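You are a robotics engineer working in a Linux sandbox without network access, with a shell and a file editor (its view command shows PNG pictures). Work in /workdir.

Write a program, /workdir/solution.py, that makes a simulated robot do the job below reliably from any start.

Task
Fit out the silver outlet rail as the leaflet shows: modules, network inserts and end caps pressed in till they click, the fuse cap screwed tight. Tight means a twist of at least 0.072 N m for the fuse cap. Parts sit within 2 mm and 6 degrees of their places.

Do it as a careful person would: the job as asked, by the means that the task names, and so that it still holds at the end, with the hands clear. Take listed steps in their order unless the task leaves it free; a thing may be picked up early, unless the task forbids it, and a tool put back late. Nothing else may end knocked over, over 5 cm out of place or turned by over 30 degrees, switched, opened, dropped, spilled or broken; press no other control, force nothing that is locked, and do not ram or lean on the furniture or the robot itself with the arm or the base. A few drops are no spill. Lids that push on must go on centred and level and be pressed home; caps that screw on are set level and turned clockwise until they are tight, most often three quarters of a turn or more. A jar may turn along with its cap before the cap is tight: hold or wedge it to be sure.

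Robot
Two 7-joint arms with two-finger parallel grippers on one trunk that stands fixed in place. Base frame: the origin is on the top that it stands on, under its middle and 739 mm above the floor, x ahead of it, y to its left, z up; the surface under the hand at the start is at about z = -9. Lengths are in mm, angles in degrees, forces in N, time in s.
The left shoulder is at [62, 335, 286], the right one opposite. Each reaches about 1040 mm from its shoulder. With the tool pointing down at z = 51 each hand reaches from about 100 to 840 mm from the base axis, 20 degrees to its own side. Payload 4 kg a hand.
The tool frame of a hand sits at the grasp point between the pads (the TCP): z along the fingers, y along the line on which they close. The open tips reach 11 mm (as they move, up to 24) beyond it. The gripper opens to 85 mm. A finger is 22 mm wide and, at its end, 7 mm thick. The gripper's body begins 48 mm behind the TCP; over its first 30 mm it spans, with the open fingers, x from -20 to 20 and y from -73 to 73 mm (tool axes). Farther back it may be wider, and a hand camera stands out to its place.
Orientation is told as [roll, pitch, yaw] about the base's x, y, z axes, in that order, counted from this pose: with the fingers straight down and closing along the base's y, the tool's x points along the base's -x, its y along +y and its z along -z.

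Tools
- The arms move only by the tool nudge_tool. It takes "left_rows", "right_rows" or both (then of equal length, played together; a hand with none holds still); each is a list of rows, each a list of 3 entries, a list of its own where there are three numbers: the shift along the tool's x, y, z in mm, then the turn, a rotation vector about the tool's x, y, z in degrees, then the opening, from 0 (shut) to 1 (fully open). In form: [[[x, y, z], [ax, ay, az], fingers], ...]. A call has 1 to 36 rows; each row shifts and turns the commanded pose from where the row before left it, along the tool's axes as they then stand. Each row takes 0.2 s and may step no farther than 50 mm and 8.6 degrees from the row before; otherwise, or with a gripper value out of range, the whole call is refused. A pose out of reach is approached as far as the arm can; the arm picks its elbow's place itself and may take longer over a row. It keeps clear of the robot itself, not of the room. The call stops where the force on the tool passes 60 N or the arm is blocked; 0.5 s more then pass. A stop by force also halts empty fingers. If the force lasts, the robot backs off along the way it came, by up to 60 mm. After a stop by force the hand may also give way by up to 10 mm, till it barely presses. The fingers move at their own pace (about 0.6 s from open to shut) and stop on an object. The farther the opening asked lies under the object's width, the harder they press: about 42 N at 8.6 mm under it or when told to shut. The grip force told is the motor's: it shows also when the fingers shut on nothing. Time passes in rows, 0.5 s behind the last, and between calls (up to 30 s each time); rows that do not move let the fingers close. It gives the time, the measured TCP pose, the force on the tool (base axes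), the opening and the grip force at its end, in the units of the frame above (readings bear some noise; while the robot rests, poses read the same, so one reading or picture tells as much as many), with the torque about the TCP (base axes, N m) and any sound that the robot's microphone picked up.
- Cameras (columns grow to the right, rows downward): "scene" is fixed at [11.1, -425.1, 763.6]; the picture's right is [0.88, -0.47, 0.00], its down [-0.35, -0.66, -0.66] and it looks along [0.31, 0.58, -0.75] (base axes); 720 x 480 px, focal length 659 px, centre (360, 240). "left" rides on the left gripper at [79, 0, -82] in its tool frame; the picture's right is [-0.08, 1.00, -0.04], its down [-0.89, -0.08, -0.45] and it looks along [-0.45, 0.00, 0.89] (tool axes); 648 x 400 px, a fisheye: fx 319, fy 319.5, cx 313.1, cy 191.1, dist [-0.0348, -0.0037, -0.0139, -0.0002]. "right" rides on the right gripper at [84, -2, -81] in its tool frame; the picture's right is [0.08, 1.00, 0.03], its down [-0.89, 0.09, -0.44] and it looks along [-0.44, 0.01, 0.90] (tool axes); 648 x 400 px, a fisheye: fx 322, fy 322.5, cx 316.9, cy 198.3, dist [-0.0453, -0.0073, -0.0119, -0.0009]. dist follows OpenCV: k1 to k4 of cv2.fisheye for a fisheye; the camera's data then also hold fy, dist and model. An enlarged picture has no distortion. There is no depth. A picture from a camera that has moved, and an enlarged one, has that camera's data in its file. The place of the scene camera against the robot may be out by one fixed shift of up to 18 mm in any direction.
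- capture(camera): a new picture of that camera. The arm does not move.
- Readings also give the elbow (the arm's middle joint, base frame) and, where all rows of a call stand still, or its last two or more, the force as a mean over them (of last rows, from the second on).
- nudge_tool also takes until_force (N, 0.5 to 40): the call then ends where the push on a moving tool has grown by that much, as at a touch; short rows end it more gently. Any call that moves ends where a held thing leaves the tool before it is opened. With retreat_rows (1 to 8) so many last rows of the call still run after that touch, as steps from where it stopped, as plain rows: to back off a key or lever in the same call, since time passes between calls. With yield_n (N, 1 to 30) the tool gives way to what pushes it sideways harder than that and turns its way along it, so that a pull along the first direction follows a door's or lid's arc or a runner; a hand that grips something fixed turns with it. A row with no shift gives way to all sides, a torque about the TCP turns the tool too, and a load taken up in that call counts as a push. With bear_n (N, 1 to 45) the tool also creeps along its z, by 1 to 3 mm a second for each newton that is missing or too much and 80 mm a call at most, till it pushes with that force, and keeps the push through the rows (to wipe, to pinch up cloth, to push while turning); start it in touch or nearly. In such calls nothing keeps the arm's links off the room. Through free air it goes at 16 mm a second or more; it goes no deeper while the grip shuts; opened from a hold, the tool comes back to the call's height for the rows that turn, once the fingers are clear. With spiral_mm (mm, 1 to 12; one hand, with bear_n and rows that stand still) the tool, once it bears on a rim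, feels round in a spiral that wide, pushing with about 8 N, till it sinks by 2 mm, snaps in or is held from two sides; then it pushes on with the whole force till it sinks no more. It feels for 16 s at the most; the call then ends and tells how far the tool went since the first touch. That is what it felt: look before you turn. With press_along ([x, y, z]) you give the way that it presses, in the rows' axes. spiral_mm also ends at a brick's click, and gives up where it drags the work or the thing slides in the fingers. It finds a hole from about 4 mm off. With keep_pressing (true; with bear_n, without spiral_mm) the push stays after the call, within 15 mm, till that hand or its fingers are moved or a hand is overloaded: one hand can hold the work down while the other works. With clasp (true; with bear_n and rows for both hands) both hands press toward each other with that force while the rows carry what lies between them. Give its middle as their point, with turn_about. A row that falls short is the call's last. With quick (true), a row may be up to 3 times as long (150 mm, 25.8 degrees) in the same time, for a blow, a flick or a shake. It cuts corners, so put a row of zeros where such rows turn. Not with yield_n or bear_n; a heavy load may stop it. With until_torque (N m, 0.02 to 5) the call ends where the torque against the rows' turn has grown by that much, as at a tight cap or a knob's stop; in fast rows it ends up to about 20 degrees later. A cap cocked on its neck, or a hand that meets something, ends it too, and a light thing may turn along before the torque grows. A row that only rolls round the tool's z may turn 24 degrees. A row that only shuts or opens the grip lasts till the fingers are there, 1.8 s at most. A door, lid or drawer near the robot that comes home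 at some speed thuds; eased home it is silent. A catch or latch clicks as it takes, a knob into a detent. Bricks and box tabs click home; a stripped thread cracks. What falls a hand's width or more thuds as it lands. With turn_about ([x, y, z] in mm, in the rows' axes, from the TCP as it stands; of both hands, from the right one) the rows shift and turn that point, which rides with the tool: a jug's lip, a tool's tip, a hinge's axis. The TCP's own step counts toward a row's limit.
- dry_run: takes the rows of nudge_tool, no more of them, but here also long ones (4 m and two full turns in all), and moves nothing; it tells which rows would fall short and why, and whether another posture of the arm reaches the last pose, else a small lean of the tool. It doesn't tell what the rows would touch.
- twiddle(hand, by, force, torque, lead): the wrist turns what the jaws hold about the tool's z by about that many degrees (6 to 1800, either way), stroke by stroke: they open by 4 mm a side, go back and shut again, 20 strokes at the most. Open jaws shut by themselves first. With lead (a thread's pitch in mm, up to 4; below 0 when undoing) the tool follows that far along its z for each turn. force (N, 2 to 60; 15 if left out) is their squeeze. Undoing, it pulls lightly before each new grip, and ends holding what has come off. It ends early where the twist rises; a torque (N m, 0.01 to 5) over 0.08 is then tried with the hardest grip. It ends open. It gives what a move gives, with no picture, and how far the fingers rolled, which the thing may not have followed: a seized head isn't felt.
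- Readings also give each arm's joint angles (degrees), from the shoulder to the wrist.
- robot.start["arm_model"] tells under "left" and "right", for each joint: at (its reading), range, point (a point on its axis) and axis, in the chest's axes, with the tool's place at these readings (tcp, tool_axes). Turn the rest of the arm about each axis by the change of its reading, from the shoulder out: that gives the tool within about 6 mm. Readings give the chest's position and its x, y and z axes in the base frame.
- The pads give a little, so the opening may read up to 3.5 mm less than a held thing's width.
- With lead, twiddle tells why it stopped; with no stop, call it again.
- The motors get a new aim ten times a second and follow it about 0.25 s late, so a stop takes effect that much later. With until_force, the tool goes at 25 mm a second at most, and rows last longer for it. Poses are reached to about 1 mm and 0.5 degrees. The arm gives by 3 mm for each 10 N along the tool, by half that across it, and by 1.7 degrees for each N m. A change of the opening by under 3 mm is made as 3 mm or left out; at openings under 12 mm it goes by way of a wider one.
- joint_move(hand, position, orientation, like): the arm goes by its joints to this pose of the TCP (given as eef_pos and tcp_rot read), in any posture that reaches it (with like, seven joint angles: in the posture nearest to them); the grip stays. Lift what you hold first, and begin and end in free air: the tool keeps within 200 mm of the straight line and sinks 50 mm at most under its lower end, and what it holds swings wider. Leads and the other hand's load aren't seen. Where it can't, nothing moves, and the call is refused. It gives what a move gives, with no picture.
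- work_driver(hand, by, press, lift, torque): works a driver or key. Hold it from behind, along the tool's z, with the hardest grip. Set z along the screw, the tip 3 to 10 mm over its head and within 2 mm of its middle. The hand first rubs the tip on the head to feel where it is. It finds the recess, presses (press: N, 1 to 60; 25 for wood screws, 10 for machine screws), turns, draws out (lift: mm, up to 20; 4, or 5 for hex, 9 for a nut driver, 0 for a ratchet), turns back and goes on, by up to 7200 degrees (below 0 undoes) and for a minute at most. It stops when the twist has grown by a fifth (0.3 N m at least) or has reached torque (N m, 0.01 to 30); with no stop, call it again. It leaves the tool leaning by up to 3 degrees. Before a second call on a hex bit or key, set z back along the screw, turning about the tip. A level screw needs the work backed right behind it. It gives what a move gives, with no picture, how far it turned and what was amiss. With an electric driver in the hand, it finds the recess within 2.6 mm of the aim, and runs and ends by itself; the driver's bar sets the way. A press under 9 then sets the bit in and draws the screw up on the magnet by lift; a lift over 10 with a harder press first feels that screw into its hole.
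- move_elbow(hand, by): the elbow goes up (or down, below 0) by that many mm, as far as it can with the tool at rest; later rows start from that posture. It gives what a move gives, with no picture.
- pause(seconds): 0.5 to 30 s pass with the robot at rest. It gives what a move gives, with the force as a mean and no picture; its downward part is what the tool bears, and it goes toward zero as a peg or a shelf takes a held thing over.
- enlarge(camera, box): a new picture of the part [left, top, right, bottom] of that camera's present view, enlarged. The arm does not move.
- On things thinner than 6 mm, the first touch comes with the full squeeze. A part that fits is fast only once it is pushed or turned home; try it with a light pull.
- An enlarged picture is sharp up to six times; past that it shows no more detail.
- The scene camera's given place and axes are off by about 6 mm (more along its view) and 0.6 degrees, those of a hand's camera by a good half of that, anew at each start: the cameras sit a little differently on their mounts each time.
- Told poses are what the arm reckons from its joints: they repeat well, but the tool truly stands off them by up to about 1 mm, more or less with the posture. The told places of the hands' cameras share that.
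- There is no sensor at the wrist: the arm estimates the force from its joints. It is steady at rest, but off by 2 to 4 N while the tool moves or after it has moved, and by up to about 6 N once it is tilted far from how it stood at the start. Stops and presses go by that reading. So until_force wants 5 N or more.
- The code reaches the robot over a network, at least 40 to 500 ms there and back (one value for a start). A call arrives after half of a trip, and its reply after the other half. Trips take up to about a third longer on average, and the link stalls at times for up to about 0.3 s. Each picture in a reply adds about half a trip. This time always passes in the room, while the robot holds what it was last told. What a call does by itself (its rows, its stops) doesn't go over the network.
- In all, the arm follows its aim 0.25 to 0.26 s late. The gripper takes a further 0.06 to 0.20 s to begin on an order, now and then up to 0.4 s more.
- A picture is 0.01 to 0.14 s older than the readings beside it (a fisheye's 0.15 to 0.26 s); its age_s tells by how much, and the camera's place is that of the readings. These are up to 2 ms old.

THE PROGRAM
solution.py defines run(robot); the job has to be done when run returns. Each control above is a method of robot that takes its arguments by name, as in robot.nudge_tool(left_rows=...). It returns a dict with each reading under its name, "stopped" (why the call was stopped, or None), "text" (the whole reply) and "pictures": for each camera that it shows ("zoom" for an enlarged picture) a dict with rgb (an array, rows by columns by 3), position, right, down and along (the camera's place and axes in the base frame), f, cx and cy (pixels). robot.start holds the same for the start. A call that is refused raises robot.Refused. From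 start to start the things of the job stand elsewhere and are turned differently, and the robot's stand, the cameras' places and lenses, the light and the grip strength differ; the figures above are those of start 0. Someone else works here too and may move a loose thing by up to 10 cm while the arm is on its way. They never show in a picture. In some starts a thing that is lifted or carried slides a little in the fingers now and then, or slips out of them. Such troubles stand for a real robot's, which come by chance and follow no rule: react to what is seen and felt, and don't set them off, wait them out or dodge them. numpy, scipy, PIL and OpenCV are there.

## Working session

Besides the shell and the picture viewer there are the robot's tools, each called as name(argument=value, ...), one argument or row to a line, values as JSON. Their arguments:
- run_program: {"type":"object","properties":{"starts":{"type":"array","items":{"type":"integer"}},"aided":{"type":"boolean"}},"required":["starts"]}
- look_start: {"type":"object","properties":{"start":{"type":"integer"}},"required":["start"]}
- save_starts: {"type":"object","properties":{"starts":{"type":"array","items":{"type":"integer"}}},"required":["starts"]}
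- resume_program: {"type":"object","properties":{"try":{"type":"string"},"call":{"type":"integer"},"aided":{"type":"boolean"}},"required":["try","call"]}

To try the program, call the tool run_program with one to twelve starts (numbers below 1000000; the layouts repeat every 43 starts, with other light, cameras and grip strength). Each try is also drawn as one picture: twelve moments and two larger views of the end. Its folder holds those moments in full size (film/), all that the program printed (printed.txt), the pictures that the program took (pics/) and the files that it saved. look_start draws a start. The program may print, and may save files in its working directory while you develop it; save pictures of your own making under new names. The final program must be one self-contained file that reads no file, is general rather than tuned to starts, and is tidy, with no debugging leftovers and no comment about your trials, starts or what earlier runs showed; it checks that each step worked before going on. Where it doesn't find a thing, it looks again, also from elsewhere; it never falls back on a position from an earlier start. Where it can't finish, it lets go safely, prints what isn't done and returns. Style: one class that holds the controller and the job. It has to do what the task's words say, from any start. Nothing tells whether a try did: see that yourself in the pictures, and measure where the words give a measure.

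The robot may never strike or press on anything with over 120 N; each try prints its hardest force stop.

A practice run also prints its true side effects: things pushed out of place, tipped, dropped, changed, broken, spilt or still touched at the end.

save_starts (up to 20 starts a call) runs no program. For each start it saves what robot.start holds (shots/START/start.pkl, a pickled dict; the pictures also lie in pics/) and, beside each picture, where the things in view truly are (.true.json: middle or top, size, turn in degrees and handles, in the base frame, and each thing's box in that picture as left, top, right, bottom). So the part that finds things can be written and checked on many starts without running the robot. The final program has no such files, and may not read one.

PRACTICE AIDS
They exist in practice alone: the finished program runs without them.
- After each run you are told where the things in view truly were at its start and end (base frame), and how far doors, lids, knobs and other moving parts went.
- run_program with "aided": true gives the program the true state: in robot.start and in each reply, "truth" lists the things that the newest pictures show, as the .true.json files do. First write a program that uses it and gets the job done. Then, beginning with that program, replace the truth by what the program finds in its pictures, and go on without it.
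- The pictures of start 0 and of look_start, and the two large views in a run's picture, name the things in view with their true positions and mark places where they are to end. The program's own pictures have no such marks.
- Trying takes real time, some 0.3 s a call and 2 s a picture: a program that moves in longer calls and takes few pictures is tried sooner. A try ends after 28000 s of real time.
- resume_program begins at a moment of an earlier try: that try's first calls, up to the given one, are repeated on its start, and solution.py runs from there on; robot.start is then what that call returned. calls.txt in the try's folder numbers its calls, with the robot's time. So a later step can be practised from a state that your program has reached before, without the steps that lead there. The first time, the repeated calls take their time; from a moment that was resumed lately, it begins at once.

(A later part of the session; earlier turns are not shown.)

```bash
cd /workdir && ls && wc -l src/*.py && cat build.py
```

```text
build.py
chk.py
clicks.py
ctx.sh
dev.py
dims.py
dims2.py
ed.py
exlib.py
fake.py
ld.py
leaf_rect.py
lg.sh
lib_show.py
mont.py
old_closeups.py
pic.py
pics
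room.py
runs
shots
solution.py
src
src_027
src_029
src_039
st.py
start0
t_a.py
t_b.py
t_board.py
t_c.py
t_cal.py
t_cap.py
t_col.py
t_d.py
t_det.py
t_dq.py
t_drift.py
t_e.py
t_f.py
t_go.py
t_hue.py
t_leaf.py
t_m.py
t_park.py
t_phys.py
t_plan.py
t_pos.py
t_res.py
t_short.py
t_slot.py
t_slot2.py
t_sp.py
t_surv.py
t_survey.py
t_tilt.py
t_tour.py
t_tour2.py
t_true.py
t_tum.py
t_tum2.py
t_up.py
t_up2.py
t_up3.py
trace.py
v
vw.py
   148 src/a_geometry.py
   244 src/b_shapes.py
   250 src/c_vision.py
   185 src/c_vision2.py
   191 src/d_arm.py
    14 src/e_room.py
    87 src/f_holds.py
   267 src/m_controller.py
   264 src/n_looking.py
   134 src/o_planning.py
   225 src/p_handling.py
    48 src/q_job.py
  2057 total
"""build.py [dev file ...]: concatenates src/*.py and dev add-ons into solution.py"""
import glob,sys
parts=[open(f).read().strip('\n') for f in sorted(glob.glob('src/*.py'))]
text=''
for p in parts: text+=(('\n\n' if p.startswith('    ') else '\n\n\n') if text else '')+p
text+='\n'
for f in sys.argv[1:]: text+='\n\n'+open(f).read()
open('solution.py','w').write(text); compile(text,'solution.py','exec'); print(text.count('\n'),'lines')
```

```bash
cd /workdir && cat src/q_job.py
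```

```text
    # ----- The job -----

    def advance(self, seat):
        """Takes the next step toward having a seat's part home. A part that has got lost is dealt with first."""
        part = next((part for part in self.parts if part.seat is seat), None)
        if part and part.shape.round:
            return self.screw_tight(part)
        if part:
            return self.press_home(part)
        place = self.rail @ frame(seat.place)
        part = min((part for part in self.parts if part.kind == seat.kind and not part.seat),
                   key=lambda part: (part.missing and not part.known, part.known, apart(part.pose, place)[0]))
        if not part.known:
            self.look_for(part)
        if not part.certain:
            self.examine(part)
        if part.known:
            self.carry(*self.next_carry(part, seat))

    def complete(self, seat):
        """Works at a seat until its part is home, if the module that holds the seat is."""
        ready = all(other.done for other in self.seats if other.kind == HOSTS.get(seat.kind))
        for _ in range(12 * ready):
            try:
                if not seat.done:
                    self.advance(seat)
            except Setback as setback:
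                print(f'{seat.kind}: {setback}')

    def fit_out(self):
        """Does the job, comes back to what has not worked, and ends with the hands clear."""
        for _ in range(3):
            try:
                if not self.seats:
                    self.survey()
            except Setback as setback:
                print(setback)
        for seat in self.seats * 3:
            self.complete(seat)
        for hand in self.berths:
            with contextlib.suppress(Setback):
                self.park(hand)
        left = [seat.kind for seat in self.seats if not seat.done] if self.seats else ['everything']
        print(f'Not done: {", ".join(left)}.' if left else 'The rail is fitted out.')


def run(robot):
    RailFitter(robot).fit_out()
```

```bash
cd /workdir && cat src/p_handling.py
```

```text
    # ----- Handling -----

    def pick(self, part, plan):
        """Takes a part up, after a last look at it from just above."""
        hand = plan.hand
        self.set_fingers(hand, plan.opening)
        self.travel(hand, plan.poses)
        sighting = self.resight(part, [self.photo(hand, apply(part.pose, part.shape.middle), 60)])
        if sighting.credible:
            part.pose, turned = sighting.pose, apart(part.pose, sighting.pose)[1]
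            if turned > 25:
                raise Setback('it lies another way round')
        elif not any(apart(part.pose, pose)[0] < 4 for pose in self.doubted):
            part.known = False
            self.doubted.append(part.pose)
            raise Setback('it is not where it was')
        above, tool = descent(part.pose @ plan.grip)
        self.move(hand, [self.raised(above, self.carried(hand)), above])
        part.known = False
        if self.feel(hand, tool) > 2.5:
            raise Setback('something is in the way of the fingers')
        self.set_fingers(hand, plan.hold.width - 12 if plan.hold.width > 25 else 0)
        if not -5 < self.opening(hand) - plan.hold.width < 3:
            raise Setback('the fingers did not close on it')
        plan.grip = plan.grip @ frame(within(tool, self.tool(hand)[:3, 3]) * [1, 0, 1])
        self.load[hand] = placed(part.shape.boxes, inverse(plan.grip))
        self.move(hand, [shifted(tool, way_up(tool) * 10), above], 15)

    def check_grip(self, part, plan, view):
        """Brings a plan up to date with how its part sits in the hand."""
        before, plan.grip = plan.grip, self.grip_seen(plan.hand, part, plan.grip, view)
        self.load[plan.hand] = placed(part.shape.boxes, inverse(plan.grip))
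        if apart(before, plan.grip)[1] > 10 and lean_cost((plan.end @ plan.grip)[:3, :3]) == np.inf:
            raise Setback('it sits in the fingers the wrong way')

    def let_go(self, hand, width):
        """Opens the fingers just enough and draws them up and clear."""
        self.load[hand] = []
        self.relax(hand)
        self.set_fingers(hand, width + LETTING_GO)
        self.withdraw(hand)

    def set_down(self, part, plan):
        """Stands a held part on the board or the bench."""
        hand = plan.hand
        self.travel(hand, descent(plan.end @ plan.grip))
        view = self.photo(hand, apply(self.tool(hand) @ inverse(plan.grip), part.shape.middle), 45)
        self.check_grip(part, plan, view)
        self.move(hand, descent(plan.end @ plan.grip)[:1])
        if self.feel(hand, shifted(plan.end @ plan.grip, -2 * Z)) > 8:
            self.shunned.append(box([-25] * 3, [25] * 3, plan.end))
            raise Setback('the place to set it down is taken')
        self.let_go(hand, plan.hold.width)
        part.pose, part.known = plan.end, True

    def put_away(self, part, plan):
        """Sets a held part down wherever it can be, when what was planned for it fell through."""
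        def trouble(end):
            return 60 * lean_cost((end @ plan.grip)[:3, :3]) + apart(end @ plan.grip, here)[1]

        def suits(tool):
            return room_for(tool, 2 * Z[None], [plan.hold.width + LETTING_GO], things)[0] > 0 and len(
                self.postures(hand, descent(shifted(tool, 5 * Z)), gripper_boxes(plan.hold.width)))

        hand, here, things = plan.hand, self.tool(plan.hand), self.things(part) + self.room
        for spot in self.free_spots(part, here[:3, 3]):
            ends = [end for quarters in range(3) for rest in rests_at(part.shape, spot, quarters) for end in rest]
            ends = (end for end in sorted(ends, key=trouble) if trouble(end) < np.inf and suits(end @ plan.grip))
            for plan.end in itertools.islice(ends, bool(self.load[hand])):
                with contextlib.suppress(Setback):
                    self.set_down(part, plan)

    def line_up(self, part, plan):
        """Sees how a part sits in the hand over its seat. Gives the tool's pose that has it home."""
        hand, seated = plan.hand, inverse(self.rail) @ plan.end
        for attempt in range(3):
            self.travel(hand, [shifted(plan.end @ plan.grip, Z * lift) for lift in (40, plan.seat.stand)])
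            before, held = plan.end @ plan.grip, self.tool(hand) @ inverse(plan.grip)
            view = self.photo(hand, (apply(held, part.shape.middle) + apply(plan.end, Z * plan.seat.entry)) / 2, 62)
            self.check_grip(part, plan, view)
            lost = not self.refit_rail(hand, [view], [self.rail]) and attempt == 0
            if lost:
                self.find_rail(hand)
            plan.end = self.rail @ seated
            if not lost and max(apart(before, plan.end @ plan.grip)) < 5:
                break
        return plan.end @ plan.grip

    def set_in(self, part, plan):
        """Sets a held part into its seat, and presses it home if the hold allows."""
        hand, seat = plan.hand, plan.seat
        for _ in range(3):
            home = self.line_up(part, plan)
            lifts = np.arange(0, seat.entry, 0.5)
            gaps = room_for(home, np.outer(lifts, Z), [plan.hold.width - 2], self.things(part) + self.room)
            lowest_lift = lifts[gaps > 0.4].min(initial=seat.entry)
            if lowest_lift > seat.stand + 1:
                raise Setback('it has shifted too far in the fingers')
            self.move(hand, [shifted(home, self.rail[:3, :3] @ seat.aside + Z * (self.tool(hand) - home)[2, 3])])
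            mouth, self.clicked = shifted(home, Z * (seat.entry + 3)), False
            if self.sink(hand, mouth[2, 3], 5) < 2:
                self.settle(hand, mouth, inverse(plan.grip)[:3, 3])
                self.sink(hand, home[2, 3] + lowest_lift)
            if -4 <= (self.tool(hand) - home)[2, 3] - seat.entry < 3:
                self.bear(hand, 8, spiral_mm=3)
            if (self.tool(hand) - home)[2, 3] < seat.entry - 4:
                part.seat = seat
                if plan.presses and lowest_lift == 0 and not part.shape.round:
                    self.click(hand, seat)
                seat.done = self.clicked and not part.shape.round
                return self.let_go(hand, plan.hold.width)
            self.withdraw(hand)
        raise Setback('it does not go in')

    def click(self, hand, seat):
        """Presses down harder and harder until a click is heard.

        An end cap catches on the walls of the rail's holder if the rail lies off the middle of it, so it is
        drawn away from the end wall and rocked between the other two.
        """
        inward, across = -np.sign(seat.place[0]) * self.rail[:3, 0], self.rail[:3, 1]
        rocking = np.repeat([inward, across, -across, -across, across, -inward], 6, 0) / 6
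        extra = [(12, 7), (45, 0), (16, 11), (45, 0)] if seat.kind == 'end cap' else []
        for force, sway in [(18, 0), (32, 0), (45, 0)] + extra:
            if not self.clicked:
                self.bear(hand, force, sway * rocking if sway else STILL)
            if not self.clicked and force == 45:
                self.play(hand, [(-1.2 * self.tool(hand)[2, :3], np.zeros(3))] * 2)

    def carry(self, part, plan):
        """Takes a part where the plan says. Whatever happens, the hand ends empty and clear."""
        hand = plan.hand
        try:
            self.pick(part, plan)
            if plan.seat:
                self.set_in(part, plan)
            else:
                self.set_down(part, plan)
        except Setback:
            part.failures.append(plan)
            if self.load[hand] and not part.seat:
                part.certain = False
                self.put_away(part, plan)
            if self.load[hand] and not part.seat:
                self.sink(hand, self.board[2, 3] - 10, 5)
            if not part.known:
                part.pose = self.tool(hand) @ inverse(plan.grip)
            if self.asked[hand] < plan.hold.width:
                self.let_go(hand, max(plan.hold.width, self.opening(hand)))
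            self.withdraw(hand)
            raise

    def come_over(self, part, tools, opening, roll=0):
        """Brings a hand over the first of some tool poses that it can reach and roll on from. Gives both."""
        things = self.things(part) + self.room
        for tool in tools:
            way = descent(tool, 30) + rolling(tool, roll)
            for hand in self.hands() if room_for(tool, np.zeros((1, 3)), [opening], things)[0] > 1.5 else ():
                if len(self.postures(hand, way, gripper_boxes(opening))) > 1:
                    with contextlib.suppress(Setback):
                        self.set_fingers(hand, opening)
                        self.travel(hand, way)
                        return hand, tool
        raise Setback('no hand gets to its seat')

    def unseat(self, part):
        """Gives up the belief that a part stands properly in its seat."""
        part.pose, part.known = self.pose_of(part), False
        part.seat.presses, part.seat = 0, None
        raise Setback('it does not stand in its seat')

    def press_home(self, part):
        """Presses a part that stands in its seat with the fingertips; a module either side of its face."""
        seat, module = part.seat, part.kind in PITCHES
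        top = self.pose_of(part) @ frame(Z * (MODULE_HEIGHT * self.scale if module else 2 * part.shape.middle[2]))
        opening = 33 * self.scale * module
        tools = [top @ frame(X * aside, tool_axes(yaw, tilt))
                 @ frame([np.sign(tilt) * PAD_WIDTH / 2, 0, -tip_reach(opening)])
                 for tilt in (0, 10, -10, 20, -20, 30, -30, 40) for yaw in range(0, 360, 180 if module else 90)
                 for aside in (0, -3, 3)]
        here = self.tool(self.hands()[0])
        hand, tool = self.come_over(part, sorted(tools, key=lambda tool: 20 * angle_between(tool[:3, 2], -Z)
                                                 + round(apart(tool, here)[1])), opening)
        self.settle(hand, tool, Z * tip_reach(opening))
        self.clicked, seat.presses = False, seat.presses + 1
        self.sink(hand, tool[2, 3] - 4, 4)
        there = self.clicked or -3 < (self.tool(hand) - tool)[2, 3] < seat.entry - 2
        if there:
            self.click(hand, seat)
        height = (self.tool(hand) - tool)[2, 3]
        seat.done = self.clicked or abs(height) < 0.75 * min(seat.presses, 3)
        self.relax(hand)
        self.withdraw(hand)
        if not seat.done and (not there or (seat.presses > 2 and not 0 < height < seat.stand)):
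            self.unseat(part)

    def screw_tight(self, part):
        """Turns the fuse cap clockwise, a quarter of a turn at a time, until the twist has risen twice running.

        A brisk quarter turn may lift the elbow as far as a slow roll of 220 degrees would, so there is room for that.
        """
        width = 2 * part.shape.boxes[1][1][0]
        knob = apply(self.pose_of(part), Z * (11.7 * self.scale + 3.5 + tip_reach(width)))
        yaw = heading(-self.tool(self.hands()[0])[:3, 0])
        tools = [frame(knob, tool_axes(yaw + around)) for around in (0, 60, -60, 120, -120, 180)]
        hand, tool = self.come_over(part, tools, width + 10, 240)
        if self.feel(hand, tool) < 2:
            self.settle(hand, tool, Z * tip_reach(width))
            self.set_fingers(hand, width - 7)
        there, rises, level = -4.5 < self.opening(hand) - width < 2, 0, self.elbow_height(hand, tool)
        self.set_fingers(hand, width + 10)
        for _ in range(30 * there):
            self.settle(hand, tool, Z * tip_reach(width))
            self.command('twiddle', hand=hand, by=90, force=25, torque=TIGHT, lead=1)
            rises = rises + 1 if 'rose to the torque' in self.state['text'] else 0
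            if self.elbow_height(hand, tool) > level + 12:
                self.command('move_elbow', hand=hand, by=level - self.elbow_height(hand, tool))
            self.move(hand, [tool])
            spare = self.gauge(hand, self.room + self.arm(OTHER[hand]), self.carried(hand), 0)
            if rises == 2 or len(track(hand, self.joints(hand)[None], rolling(tool, 220), spare)[0]) == 0:
                break
        part.seat.done = rises == 2
        self.withdraw(hand)
        if not there:
            self.unseat(part)
```

```bash
cd /workdir && cat src/n_looking.py
```

```text
    # ----- What is where -----

    def pose_of(self, part):
        return self.rail @ frame(part.seat.place) if part.seat else part.pose

    def things(self, but=None, hollow=0.0):
        """The boxes of the board, of the rail less the hollow at its top, and of every part whose place is known."""
        boxes = placed(enlarged(board_boxes(), self.scale), self.board)
        boxes += placed(self.bare_rail.boxes, shifted(self.rail, -Z * hollow))
        for part in self.parts:
            if part is not but and (part.seat or part.known):
                boxes += placed(part.shape.boxes, self.pose_of(part))
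        return boxes

    def ground(self, points):
        """The height of the board or the bench under some points, with the step between them eased."""
        inner = placed(enlarged([box([-255, -115, -500], [255, 115, 500])], self.scale), self.board)
        return self.board[2, 3] - BOARD_THICKNESS * self.scale * np.clip(distance_to(inner, points) / 30, 0, 1)

    def furnish(self, leaflet, half_width):
        """Sets out what the arms have to keep clear of."""
        self.room = fixtures(shifted(self.board, -BOARD_THICKNESS * self.scale * Z))
        self.room.append(box([-half_width, -10, -120], [half_width, 305, 3], leaflet))
        self.attainable = {hand: elbow_range(hand, self.joints(hand), self.room) for hand in MIRROR}
        self.berths = self.berths or {hand: self.find_berths(hand) for hand in MIRROR}

    # ----- Looking -----

    def view_of(self, picture, camera):
        blind = [piece for hand in MIRROR for piece in self.arm(hand)[:7 if hand == camera else None]]
        view = make_view(picture, camera, blind)
        view.pose = view.told @ self.mounts[camera]
        return view

    def photo(self, hand, target, radius):
        """An enlarged picture of what lies within a radius of a point, with the board's grey as it shows there."""
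        whole = make_view(self.robot.start['pictures'][hand])
        whole.pose = self.tool(hand) @ self.brackets[hand] @ self.mounts[hand]
        rim = np.column_stack([disc(2 * radius), np.zeros(24)]) @ align(Z, whole.pose[:3, 3] - target).T
        pixels, size = project(whole, target + rim), np.array(whole.rgb.shape[1::-1])
        side = int(np.clip(np.ptp(pixels, axis=0).mean(), 70, 310))
        corner = np.clip(pixels.mean(0) - side / 2, 0, size - side).astype(int)
        reply = self.robot.enlarge(camera=hand, box=[*corner.tolist(), *(corner + side).tolist()])
        view = self.view_of(reply['pictures']['zoom'], hand)
        points = apply(self.board, np.mgrid[-255:256:15, -30:121:15, 0:1].reshape(3, -1).T * self.scale)
        points = points[in_sight(view, points)]
        view.grey = np.median(self.greys[hand] or [view.grey], 0)
        if len(points) > 150 and radius > 80:
            samples = sample(view, 2, project(view, points)[None])
            view.grey = (np.exp(np.median(samples, (0, 1))) - 40) * BOARD_TINT
            self.greys[hand].append(view.grey)
        return view

    def viewpoint(self, hand, target, distance, yaw, tilt):
        """The tool pose that has a point in the free part of the camera's view."""
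        axes = tool_axes(yaw, tilt)
        pose = frame(target - axes @ (self.brackets[hand][:3, 3] + distance * unit(Z - X / 3.5)), axes)
        return self.raised(pose, self.carried(hand))

    def look_from(self, hand, target, distance, yaw, tilt, radius, latitude=180):
        """A picture of a point, taken as nearly as the arm allows with that yaw and tilt."""
        changes = itertools.product(range(-latitude, latitude + 1, 20), (0, -15, 15, -30, 30), (1, 0.85, 1.2))
        changes = sorted((change for change in changes if abs(change[1]) < latitude / 2),
                         key=lambda change: abs(change[0]) + 3 * abs(change[1]) + 200 * abs(change[2] - 1))
        self.go_to_any(hand, (self.viewpoint(hand, target, distance * farther, yaw + around, tilt + lean)
                              for around, lean, farther in changes))
        return self.photo(hand, target, radius)

    def look_at(self, target, distance, angles, radius, latitude=180):
        """A picture of a point by either hand, from one of some yaws and tilts: a list of one, or of none."""
        for hand, (yaw, tilt) in itertools.product(self.hands(), angles):
            with contextlib.suppress(Setback):
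                return [self.look_from(hand, target, distance, yaw, tilt, radius, latitude)]
        return []

    def tour(self, hand):
        """Pictures of the board and the rail from several sides."""
        side, facing, views = -MIRROR[hand][1], heading(self.board[:3, 1]), []
        stations = [([side * 175, 20, 0], 340, 60, -5), ([side * 110, -75, 30], 170, 75, 40),
                    ([side * 10, 60, 0], 340, 120, 0), ([side * 20, -75, 30], 190, 175, -20),
                    ([side * 175, 70, 0], 340, 190, 0), ([side * 90, -75, 30], 170, 265, 0)]
        for aim, distance, yaw, tilt in stations:
            with contextlib.suppress(Setback):
                views.append(self.look_from(hand, apply(self.board, aim), distance, facing + side * yaw, tilt,
                                            distance / 2))
        return views

    def first_sight(self):
        """Finds the board roughly, before anything moves. Gives the views that it took."""
        pictures = self.robot.start['pictures']
        for _ in range(3):
            views = [self.view_of(picture, camera) for camera, picture in pictures.items()]
            guesses = [guess for view in views for guess in board_guesses(view)]
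            score, self.board, self.scale, _ = find_board(views, guesses)
            if score > 0.42:
                return views
            for hand in MIRROR:
                self.move(hand, [shifted(self.tool(hand), [-20, 50, 0] * MIRROR[hand])])
            pictures = {camera: self.robot.capture(camera=camera)['pictures'][camera] for camera in pictures}
        raise Setback('the board is not to be seen')

    def survey(self):
        """Measures the board, the rail and the cameras' mounts, reads the leaflet and finds the parts."""
        first = self.first_sight()
        self.furnish(self.board @ frame([0, 145, 0], turn(X * 60)), 320)
        self.ceiling = self.board[2, 3] + 70
        views = self.tour('right') + self.tour('left')
        guesses = [(self.board @ frame(X * shift), self.scale) for shift in range(-45, 46, 15)]
        _, self.board, scale, mounts = find_board(first + views, guesses)
        for view in views:
            view.pose = view.told @ mounts[view.camera]
        ways_round = [self.board @ frame(RAIL_ON_BOARD * scale) @ yawed(yaw) for yaw in (0, 180)]
        rail = max(ways_round, key=lambda pose: edge_match(scaled(rail_shape(), scale), pose, views, 2)[0])
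        self.rail, self.scale, finer = calibrate(rail_shape(), rail, scale, views, [4, 3, 2, 1.5, 1, 1, 0.7, 0.7], 6)
        self.mounts, self.bare_rail = {**mounts, **finer}, scaled(rail_shape(), self.scale)
        if judge(self.bare_rail, self.rail, views).edges < 0.4:
            raise Setback('the rail is not to be seen')
        self.board[2, 3] = self.rail[2, 3]
        self.ceiling = self.rail[2, 3] + 60 * self.scale + 8
        self.seats = seats_for(self.read_leaflet(views), self.scale)
        for seat in self.seats:
            shape = scaled(part_shape(seat.kind), self.scale)
            self.parts.append(Record(kind=seat.kind, shape=shape, holds=holds_of(seat.kind, shape), pose=self.board,
                                     known=False, certain=False, missing=False, seat=None, failures=[], shifts=0))
        self.spot(views, apply(self.board, [[x, y, 0] for x in (-350, 320) for y in (-130, 190)]), 60)
        for part in self.parts:
            if not part.known:
                with contextlib.suppress(Setback):
                    self.look_for(part)

    def read_leaflet(self, views):
        """Finds the leaflet and tells the order of modules that it shows."""
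        facing = heading(self.board[:3, 1])
        _, leaflet = find_leaflet(self.overviews(views), self.board, self.things()[2:])
        for aside, radius in ((0, 110), (40, 170), (-40, 170), (180, 170)):
            fresh = self.look_at(apply(leaflet, PLAN_ON_LEAFLET), 300, [(facing + aside, -15)], radius)
            views += fresh
            score, leaflet = find_leaflet(self.overviews(views), self.board, self.things()[2:])
            clarity, order = read_order(fresh[0], leaflet) if fresh else (0, None)
            if score > 0.4 and clarity > 0.55:
                self.furnish(leaflet, 222)
                return order
        raise Setback('the leaflet cannot be read')

    def overviews(self, views):
        return [view for view in views if view.pose[2, 3] > self.board[2, 3] + 235] or views

    def spot(self, views, corners, margin, poses_of=lying_poses):
        """Finds, around some points, those parts whose places are not known. Dark ones come last."""
        for dark in (False, True):
            sought = [part for part in self.parts if not (part.seat or part.known) and (part.kind in DARK) == dark]
            if not sought or not views:
                continue
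            area = make_area(self.overviews(views), corners, margin, 2, self.things()[2:] * (poses_of is lying_poses))
            area.grid[..., 2] = self.ground(area.grid)
            for part in sought:
                screens, solids = (self.things(hollow=depth) + self.room[-1:] for depth in (0, 10 * self.scale))
                found = sightings(part.shape, poses_of(part.shape), views, area, screens, solids)
                if found:
                    gaps = [differing(part.shape, other.pose, found[0].pose) for other in found]
                    rivals = [other.weight for other, (way, angle) in zip(found, gaps) if way < 20 and angle > 30]
                    part.pose, part.known = found[0].pose, True
                    part.certain = found[0].weight - max(rivals, default=0) > 60

    def look_for(self, part):
        """Looks for a part around where it was last, then all over the bench."""
        part.known = False
        aims = [[x, y, 0] for y in (60, -170) for x in (0, -220, 200, -400)]
        last = apply(part.pose, part.shape.middle) * [1, 1, 0] + self.board[2, 3] * Z
        for aim in [last] + sorted(apply(self.board, aims), key=lambda aim: np.linalg.norm(aim - last)):
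            views = []
            for around, tilt in ((0, 25), (40, -8)):
                yaw = heading(-self.tool(self.hands()[0])[:3, 0]) + around
                views += self.look_at(aim, 300, [(yaw, tilt)], 160)
            self.drop_stale(views)
            for poses_of, margin in ((lying_poses, 210), (tumbled_poses, 170)):
                self.spot(views, [aim], margin, poses_of)
                part.missing = not part.known
                if part.known:
                    return
        raise Setback('it is nowhere to be seen')

    def drop_stale(self, views):
        """Forgets the places of loose parts that fresh views do not show there."""
        for part in self.parts:
            if part.known and not part.seat:
                others, points = self.things(part), apply(part.pose, part.shape.spots)
                showing = [view for view in views if in_sight(view, points, others).mean() > 0.7]
                part.known = not showing or self.resight(part, showing).credible

    def resight(self, part, views):
        """A loose part as fresh views show it, if it is about where it was."""
        def fitted(pose):
            flat = levelled(part.shape, pose)
            pose, tilt = (pose, 1.5) if flat is None else (flat, 0.1)
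            return fit_pose(part.shape, pose, views, [5, 3, 2, 1.5, 1], [2, 2, 0.4, tilt, tilt, 4], screens=others)

        others = self.things(part)
        sighting = likeliest(part.shape, part.pose, fitted, 20 if part.certain else 5)
        sighting.credible |= sighting.edges > 0.68
        return sighting

    def examine(self, part):
        """Looks at a part from both of its ends, to tell which way it lies."""
        middle, views = apply(part.pose, part.shape.middle), []
        yaw = heading(part.pose[:3, 2 if abs(part.pose[2, 2]) < 0.7 else 0])
        for toward in (yaw, yaw + 180):
            angles = sorted([(toward, -27), (toward + 180, 52)],
                            key=lambda pair: apart(frame(axes=tool_axes(*pair)), self.tool(self.hands()[0]))[1])
            views += self.look_at(middle, 210, angles, 55, 40)
        sighting, part.certain = self.resight(part, views), True
        if sighting.credible:
            part.pose = sighting.pose

    def fitted_rail(self):
        """The rail's shape with all that is home in it."""
        return joined(self.bare_rail, [(part.shape, part.seat.place) for part in self.parts
                                       if part.seat and part.seat.done])

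    def refit_rail(self, hand, views, guesses):
        """Follows the rail, which lies loose, by what is fitted in it and what shows of it past a hand's load."""
        screens = placed(enlarged(board_boxes()[2:], self.scale), self.board)
        screens += placed([(middle, half + 2) for middle, half in self.load[hand]], self.tool(hand))
        screens += [piece for part in self.parts if part.known and not part.seat
                    for piece in placed(part.shape.boxes, part.pose)]
        shape, fits = self.fitted_rail(), []
        for reaches, spread in (([2, 1.5, 1, 0.7], 1), ([9, 7, 5, 3, 2, 1.5, 1, 0.7], 5)):
            fits += [fit_pose(shape, guess, views, reaches, [spread, spread, 0.01, 0.01, 0.01, spread / 3],
                              screens=screens) for guess in guesses]
        best = max(fits, key=lambda fit: fit.edges - 0.002 * min(apart(fit.pose, self.rail)[0], 50))
        if best.edges > 0.3:
            self.board, self.rail = best.pose @ inverse(self.rail) @ self.board, best.pose
        return best.edges > 0.3

    def find_rail(self, hand):
        """Looks for the rail from farther off, around where it was."""
        middle, yaw = self.rail[:3, 3], heading(-self.tool(hand)[:3, 0])
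        views = [self.look_from(hand, apply(self.rail, X * along), 280, yaw, 10, 150) for along in (-80, 80)]
        area = make_area(views, [middle], 300 * self.scale, 2.5)
        area.grid[..., 2] = middle[2]
        poses = [frame(axes=self.rail[:3, :3]) @ yawed(yaw) for yaw in range(-20, 21)]
        found = search(self.fitted_rail(), poses, area, 0.3, 4, 130)
        self.refit_rail(hand, views, [self.rail] + [pose for _, pose in found])

    def grip_seen(self, hand, part, grip, view):
        """The tool's pose in the frame of the part that it holds, which may have slid or turned in the fingers.

        The hand shades the part, so only edges count, and the more of a change they tell, the plainer they must be.
        """
        def fitted(pose, spread=(1, 0.7, 0.7, 0.4, 0.4, 0.4)):
            return fit_pose(part.shape, pose, [view], [4, 3, 2, 1.5, 1, 0.7, 0.7], spread, axes)

        def slipped(slide, swing):
            return fitted(moved(held, np.append(-Z * slide, axes[:, 1] * swing), pads), (2, 0.7, 2, 0.7, 5, 0.7))

        tool = self.tool(hand)
        held, axes, pads = tool @ inverse(grip), tool[:3, :3], apply(tool, Z * (tip_reach(self.opening(hand)) - 5))
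        fits = [fitted(held), slipped(0, 0)]
        if max(fit.edges for fit in fits) < 0.65:
            fits += [slipped(slide, swing) for slide in (0, 5) for swing in (0, -10, 10, -22, 22, -35, 35)]
        best = max(fits, key=lambda fit: fit.edges + 0.06 * (fit is fits[0]) - 0.003 * apart(held, fit.pose)[1])
        if best.edges < 0.3:
            return grip
        return inverse(likeliest(part.shape, best.pose, fitted, 20, 2).pose) @ tool
```

```bash
cd /workdir && cat src/m_controller.py
```

```text
class Setback(Exception):
    """A step did not work out."""


class Refusal(Setback):
    """The robot would not take a command."""


class RailFitter:
    def __init__(self, robot):
        self.robot, self.state = robot, robot.start
        self.random = np.random.default_rng(0)
        self.asked = dict.fromkeys(MIRROR, WIDEST)
        self.load = {hand: [] for hand in MIRROR}
        self.room, self.attainable, self.ceiling = [], {}, 100.0
        self.berths, self.parked = {}, set()
        self.refused = {hand: np.zeros((0, 7)) for hand in MIRROR}
        self.mounts = {camera: np.eye(4) for camera in ('scene', 'left', 'right')}
        self.brackets = {hand: inverse(self.tool(hand)) @ make_view(robot.start['pictures'][hand]).told
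                         for hand in MIRROR}
        self.greys = {hand: [] for hand in MIRROR}
        self.board = self.rail = self.bare_rail = self.scale = None
        self.seats, self.parts = [], []
        self.doubted, self.shunned, self.memo = [], [], {}
        self.clicked, self.leaning = False, []

    # ----- The controller -----

    def tool(self, hand):
        axes = Rotation.from_euler('xyz', self.state[f'{hand}_tcp_rot'], degrees=True).as_matrix() @ DOWN
        return frame(self.state[f'{hand}_eef_pos'], axes)

    def joints(self, hand):
        return np.array(self.state[f'{hand}_joint angles'], float)

    def opening(self, hand):
        return self.state[f'{hand}_opening']

    def elbow_height(self, hand, pose):
        """How high the elbow will be once the tool has gone straight to a pose."""
        joints = self.joints(hand)[None]
        for step in poses_between(self.tool(hand), pose, 30, 8):
            joints, _ = follow(hand, joints, step)
        return float(arm_chain(hand, joints)[0][0, 3, 2])

    def force(self, hand):
        return np.array(self.state[f'{hand}_contact_force'], float)

    def arm(self, hand):
        return arm_boxes(hand, self.joints(hand), self.opening(hand))

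    def carried(self, hand):
        return gripper_boxes(self.opening(hand)) + self.load[hand]

    def hands(self):
        """The hands, the one that is at work first."""
        return sorted(MIRROR, key=lambda hand: hand in self.parked)

    def command(self, control, **arguments):
        """Calls a control and takes note of what it tells. Gives the reason why it stopped early, if it did."""
        try:
            self.state = {**self.state, **getattr(self.robot, control)(**arguments)}
        except self.robot.Refused as refusal:
            raise Refusal(f'{control} was refused: {refusal}') from refusal
        text = self.state['text']
        self.clicked |= bool(re.search('heard.*(snap|click)', text))
        before, self.leaning = self.leaning, re.findall('(left|right) (?:forearm|upper arm) leant', text)
        for hand in MIRROR:
            if hand in self.leaning and hand not in before:
                self.command('move_elbow', hand=hand, by=-40)
                raise Setback(f'the {hand} arm touched something')
            if self.load[hand] and self.opening(hand) < self.asked[hand] + 2:
                self.load[hand] = []
                raise Setback('it slipped out of the fingers')
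        return self.state['stopped']

    def play(self, hand, rows, **options):
        """Sends rows of a shift and a turn each. Tells why the robot stopped early, if it did."""
        rows = [[list(map(float, shift)), list(map(float, spin)), float(self.asked[hand] / WIDEST)]
                for shift, spin in rows]
        for first in range(0, len(rows), 36):
            if self.command('nudge_tool', **{f'{hand}_rows': rows[first:first + 36]}, **options):
                break
        return self.state['stopped']

    def steer(self, hand, poses, step=35.0, **options):
        """Moves the tool in straight lines through poses."""
        here, rows = self.tool(hand), []
        for pose in poses:
            for ahead in poses_between(here, pose, step, 8.0):
                change, here = inverse(here) @ ahead, ahead
                rows.append((change[:3, 3], turn_of(change[:3, :3])))
        return self.play(hand, rows, **options)

    def set_fingers(self, hand, opening):
        self.asked[hand] = float(np.clip(opening, 0, WIDEST))
        self.play(hand, [np.zeros((2, 3))])

    def move(self, hand, poses, step=35.0):
        """A move that is meant to go through."""
        stopped = self.steer(hand, poses, step)
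        for _ in range(4):
            if max(apart(self.tool(hand), poses[-1])) > 2.5 and (not stopped or 'left the tool' in stopped):
                stopped = self.steer(hand, poses[-1:], step)
        if max(apart(self.tool(hand), poses[-1])) > 4.5:
            raise Setback(f'the {hand} hand did not arrive: {stopped}')

    def feel(self, hand, pose, step=5.0):
        """Moves to a pose unless something is touched on the way. Tells how far short it ends."""
        self.steer(hand, [pose], step, until_force=9)
        return apart(self.tool(hand), pose)[0]

    def settle(self, hand, pose, point):
        """Makes up the last mm or so by which a point that rides with the tool is off to the side."""
        for _ in range(3):
            error = (apply(pose, point) - apply(self.tool(hand), point)) * [1, 1, 0]
            if np.linalg.norm(error) > 0.7:
                self.steer(hand, [shifted(self.tool(hand), error - 0.3 * unit(error))] * 2)

    def sink(self, hand, height, step=2.0):
        """Goes straight down to a height unless something is touched on the way. Tells how far short it ends."""
        return self.feel(hand, shifted(self.tool(hand), Z * (height - self.tool(hand)[2, 3])), step)

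    def bear(self, hand, force, shifts=STILL, **options):
        """Pushes straight down, through some rows of shifts."""
        axes = self.tool(hand)[:3, :3]
        rows = [(shift @ axes, np.zeros(3)) for shift in shifts]
        self.play(hand, rows, bear_n=force, press_along=(-axes[2]).tolist(), **options)

    def relax(self, hand):
        """Takes back the push that the arm's give has stored."""
        if np.linalg.norm(self.force(hand)) > 8:
            self.play(hand, [(self.force(hand) @ self.tool(hand)[:3, :3] * GIVE / 2, np.zeros(3))] * 2)

    def raised(self, pose, carried):
        """The pose lifted as far as needed to pass over everything on the board."""
        return shifted(pose, Z * max(0.0, self.ceiling - lowest(placed(carried, pose))))

    def withdraw(self, hand):
        here = self.tool(hand)
        rise = (self.raised(here, self.carried(hand)) - here)[2, 3]
        if rise > 1:
            self.move(hand, [shifted(here, way_up(here) * rise)], 15)

    def route(self, start, end, carried):
        """The straight way over everything on the board, from above one pose to above another."""
        above = self.raised(start, carried)
        return [above] + [self.raised(pose, carried) for pose in poses_between(above, end, 58, 12.5)]

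    def gauge(self, hand, obstacles, carried, caution, fence=AHEAD):
        """A function that tells the leeway of postures. An arm that stands too close may draw away."""
        def spare(joints):
            return leeway(hand, joints, obstacles, carried, fence) - caution * FORESIGHT

        start = self.joints(hand)[None]
        owed = np.minimum(spare(start), 0) - 3
        return lambda joints: spare(joints) - np.minimum(owed + cdist(joints[:, :6], start[:, :6], 'chebyshev') / 2, 0)

    def strain(self, hand, joints):
        """How far postures lie from the present one and from an arm's natural bends."""
        return np.abs(joints - self.joints(hand)) @ JOINT_COST / 500 + (joints[..., [1, 5]] < 0).sum(-1)

    def postures(self, hand, poses, carried):
        """The postures in which an arm can go through poses while the other is parked, the handiest first."""
        other, joints = OTHER[hand], postures_for(hand, poses[0])
        resting = self.joints(other) if other in self.parked else self.berths[other][0]
        obstacles = self.room + arm_boxes(other, resting, WIDEST)
        joints, room = track(hand, joints[self.attainable[hand](joints)], poses, self.gauge(hand, obstacles, carried, 1))
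        return joints[np.argsort(self.strain(hand, joints) - room.clip(0, 40) / 150)]

    def travel(self, hand, poses):
        """Goes through free air to above the first pose, in a posture that also suits the later ones."""
        self.park(OTHER[hand])
        self.parked.discard(hand)
        carried = self.carried(hand)
        for caution in (0.6, 0, 0, 0, 0):
            route = [self.tool(hand)] + self.route(self.tool(hand), poses[0], carried)
            spare = self.gauge(hand, self.room + self.arm(OTHER[hand]), carried, caution)
            if len(track(hand, self.joints(hand)[None], route + poses, spare)[0]):
                return self.move(hand, route[1:])
            self.swing(hand, self.postures(hand, route[-1:] + poses, carried))
        raise Setback(f'the {hand} arm does not get there')

    def swing(self, hand, goals):
        """Moves by the joints toward one of some postures, for as long as the arm keeps to the plan.

        A hand that holds something stays low and near the straight way.
        """
        def is_free(joints):
            return (spare(joints) >= 0).all(1) & (cdist(joints[:, :6], self.refused[hand][:, :6]) > 10).all(1)

        if len(goals) == 0:
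            raise Setback(f'the {hand} arm cannot reach there')
        self.withdraw(hand)
        ends = np.array([self.tool(hand)[:3, 3], arm_chain(hand, goals[:1])[2][0, :3, 3]])
        fence = box(ends.min(0) - 90, ends.max(0) + 110) if self.load[hand] else AHEAD
        floor = box([-900, -1200, -50], [1200, 1200, self.ceiling])
        spare = self.gauge(hand, self.room + self.arm(OTHER[hand]) + [floor], self.carried(hand), 0.6, fence)
        handy = goals[self.strain(hand, goals) < self.strain(hand, goals[0]) + 0.6][:6]
        way = find_way(self.joints(hand), handy, is_free, self.random, 80) or find_way(
            self.joints(hand), goals, is_free, self.random, 400)
        if not way:
            raise Setback(f'the {hand} arm finds no way')
        with contextlib.suppress(Refusal):
            for a, b in itertools.pairwise(way):
                for joints in np.linspace(a, b, int(np.abs((b - a) / JOINT_STRIDE).max()) + 2)[1:]:
                    self.assume(hand, joints)
                    if np.abs(self.joints(hand) - joints)[:4].max() > 12 and abs(joints[1]) > 15:
                        return

    def assume(self, hand, joints, halvings=2):
        """Goes to a posture, by halves if the whole way is refused."""
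        pose = arm_chain(hand, joints[None])[2][0]
        angles = Rotation.from_matrix(pose[:3, :3] @ DOWN).as_euler('xyz', degrees=True)
        try:
            stopped = self.command('joint_move', hand=hand, position=pose[:3, 3].tolist(),
                                   orientation=angles.tolist(), like=joints.tolist())
        except Refusal:
            if not halvings:
                beyond = self.joints(hand) + 12 * unit((joints - self.joints(hand)) * (np.arange(7) < 6))
                self.refused[hand] = np.vstack([self.refused[hand], beyond])
                raise
            for stage in ((self.joints(hand) + joints) / 2, joints):
                self.assume(hand, stage, halvings - 1)
        else:
            if stopped:
                raise Setback(f'the {hand} arm was stopped: {stopped}')

    def go_to_any(self, hand, poses):
        """Goes to the first of some poses that the arm can get to."""
        reachable = (pose for pose in poses if len(self.postures(hand, [pose], self.carried(hand))))
        for pose in itertools.islice(reachable, 4):
            with contextlib.suppress(Setback):
                return self.travel(hand, [pose])
        raise Setback(f'the {hand} arm cannot get there')

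    def find_berths(self, hand):
        """Postures in which an arm is off the board and out of the other's way, the best first."""
        def spare(obstacles):
            return np.vstack([leeway(hand, some, obstacles, gripper_boxes(WIDEST))
                              for some in np.array_split(joints, len(joints) // 400 + 1)])

        joints = self.random.uniform([-165, -80, -165, 50, 0, 30, 0], [165, 80, 165, 130, 0, 100, 0], (200000, 7))
        joints = joints[self.attainable[hand](joints)][:20000]
        tools = arm_chain(hand, joints)[2]
        joints = joints[(tools[:, 2, 2] < -0.75) & (tools[:, 2, 3] > self.ceiling + 70)]
        joints = joints[(spare(self.room) > [30, 200, 0, 0, 0, 60]).all(1)]
        if len(joints) == 0:
            return self.joints(hand)[None]
        work = [box([-300, -190, 0], [300, 200, 700], self.board), box([0, 0, 0], [500, -400, 700] * MIRROR[hand])]
        distance = (spare(work)[:, :2] / [1, 8]).min(1)
        bends = np.abs(joints - [-20, 30, -30, 100, 0, 70, 0]) @ JOINT_COST + 400 * (joints[:, 1] < 0)
        return joints[np.argsort(bends - 3 * distance.clip(max=90))[:6]]

    def park(self, hand):
        """Takes an arm off to its side of the bench."""
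        berths = self.berths[hand]
        for choice in (1, 1, 1, 6, 6, 6, 6):
            if hand not in self.parked:
                with contextlib.suppress(Setback):
                    self.swing(hand, berths[:choice])
                if np.abs(berths - self.joints(hand))[:, [1, 3, 5]].max(1).min() < 8 and min(
                        apart(pose, self.tool(hand))[0] for pose in arm_chain(hand, berths)[2]) < 30:
                    self.parked.add(hand)
        if hand not in self.parked:
            raise Setback(f'the {hand} arm does not get out of the way')
```

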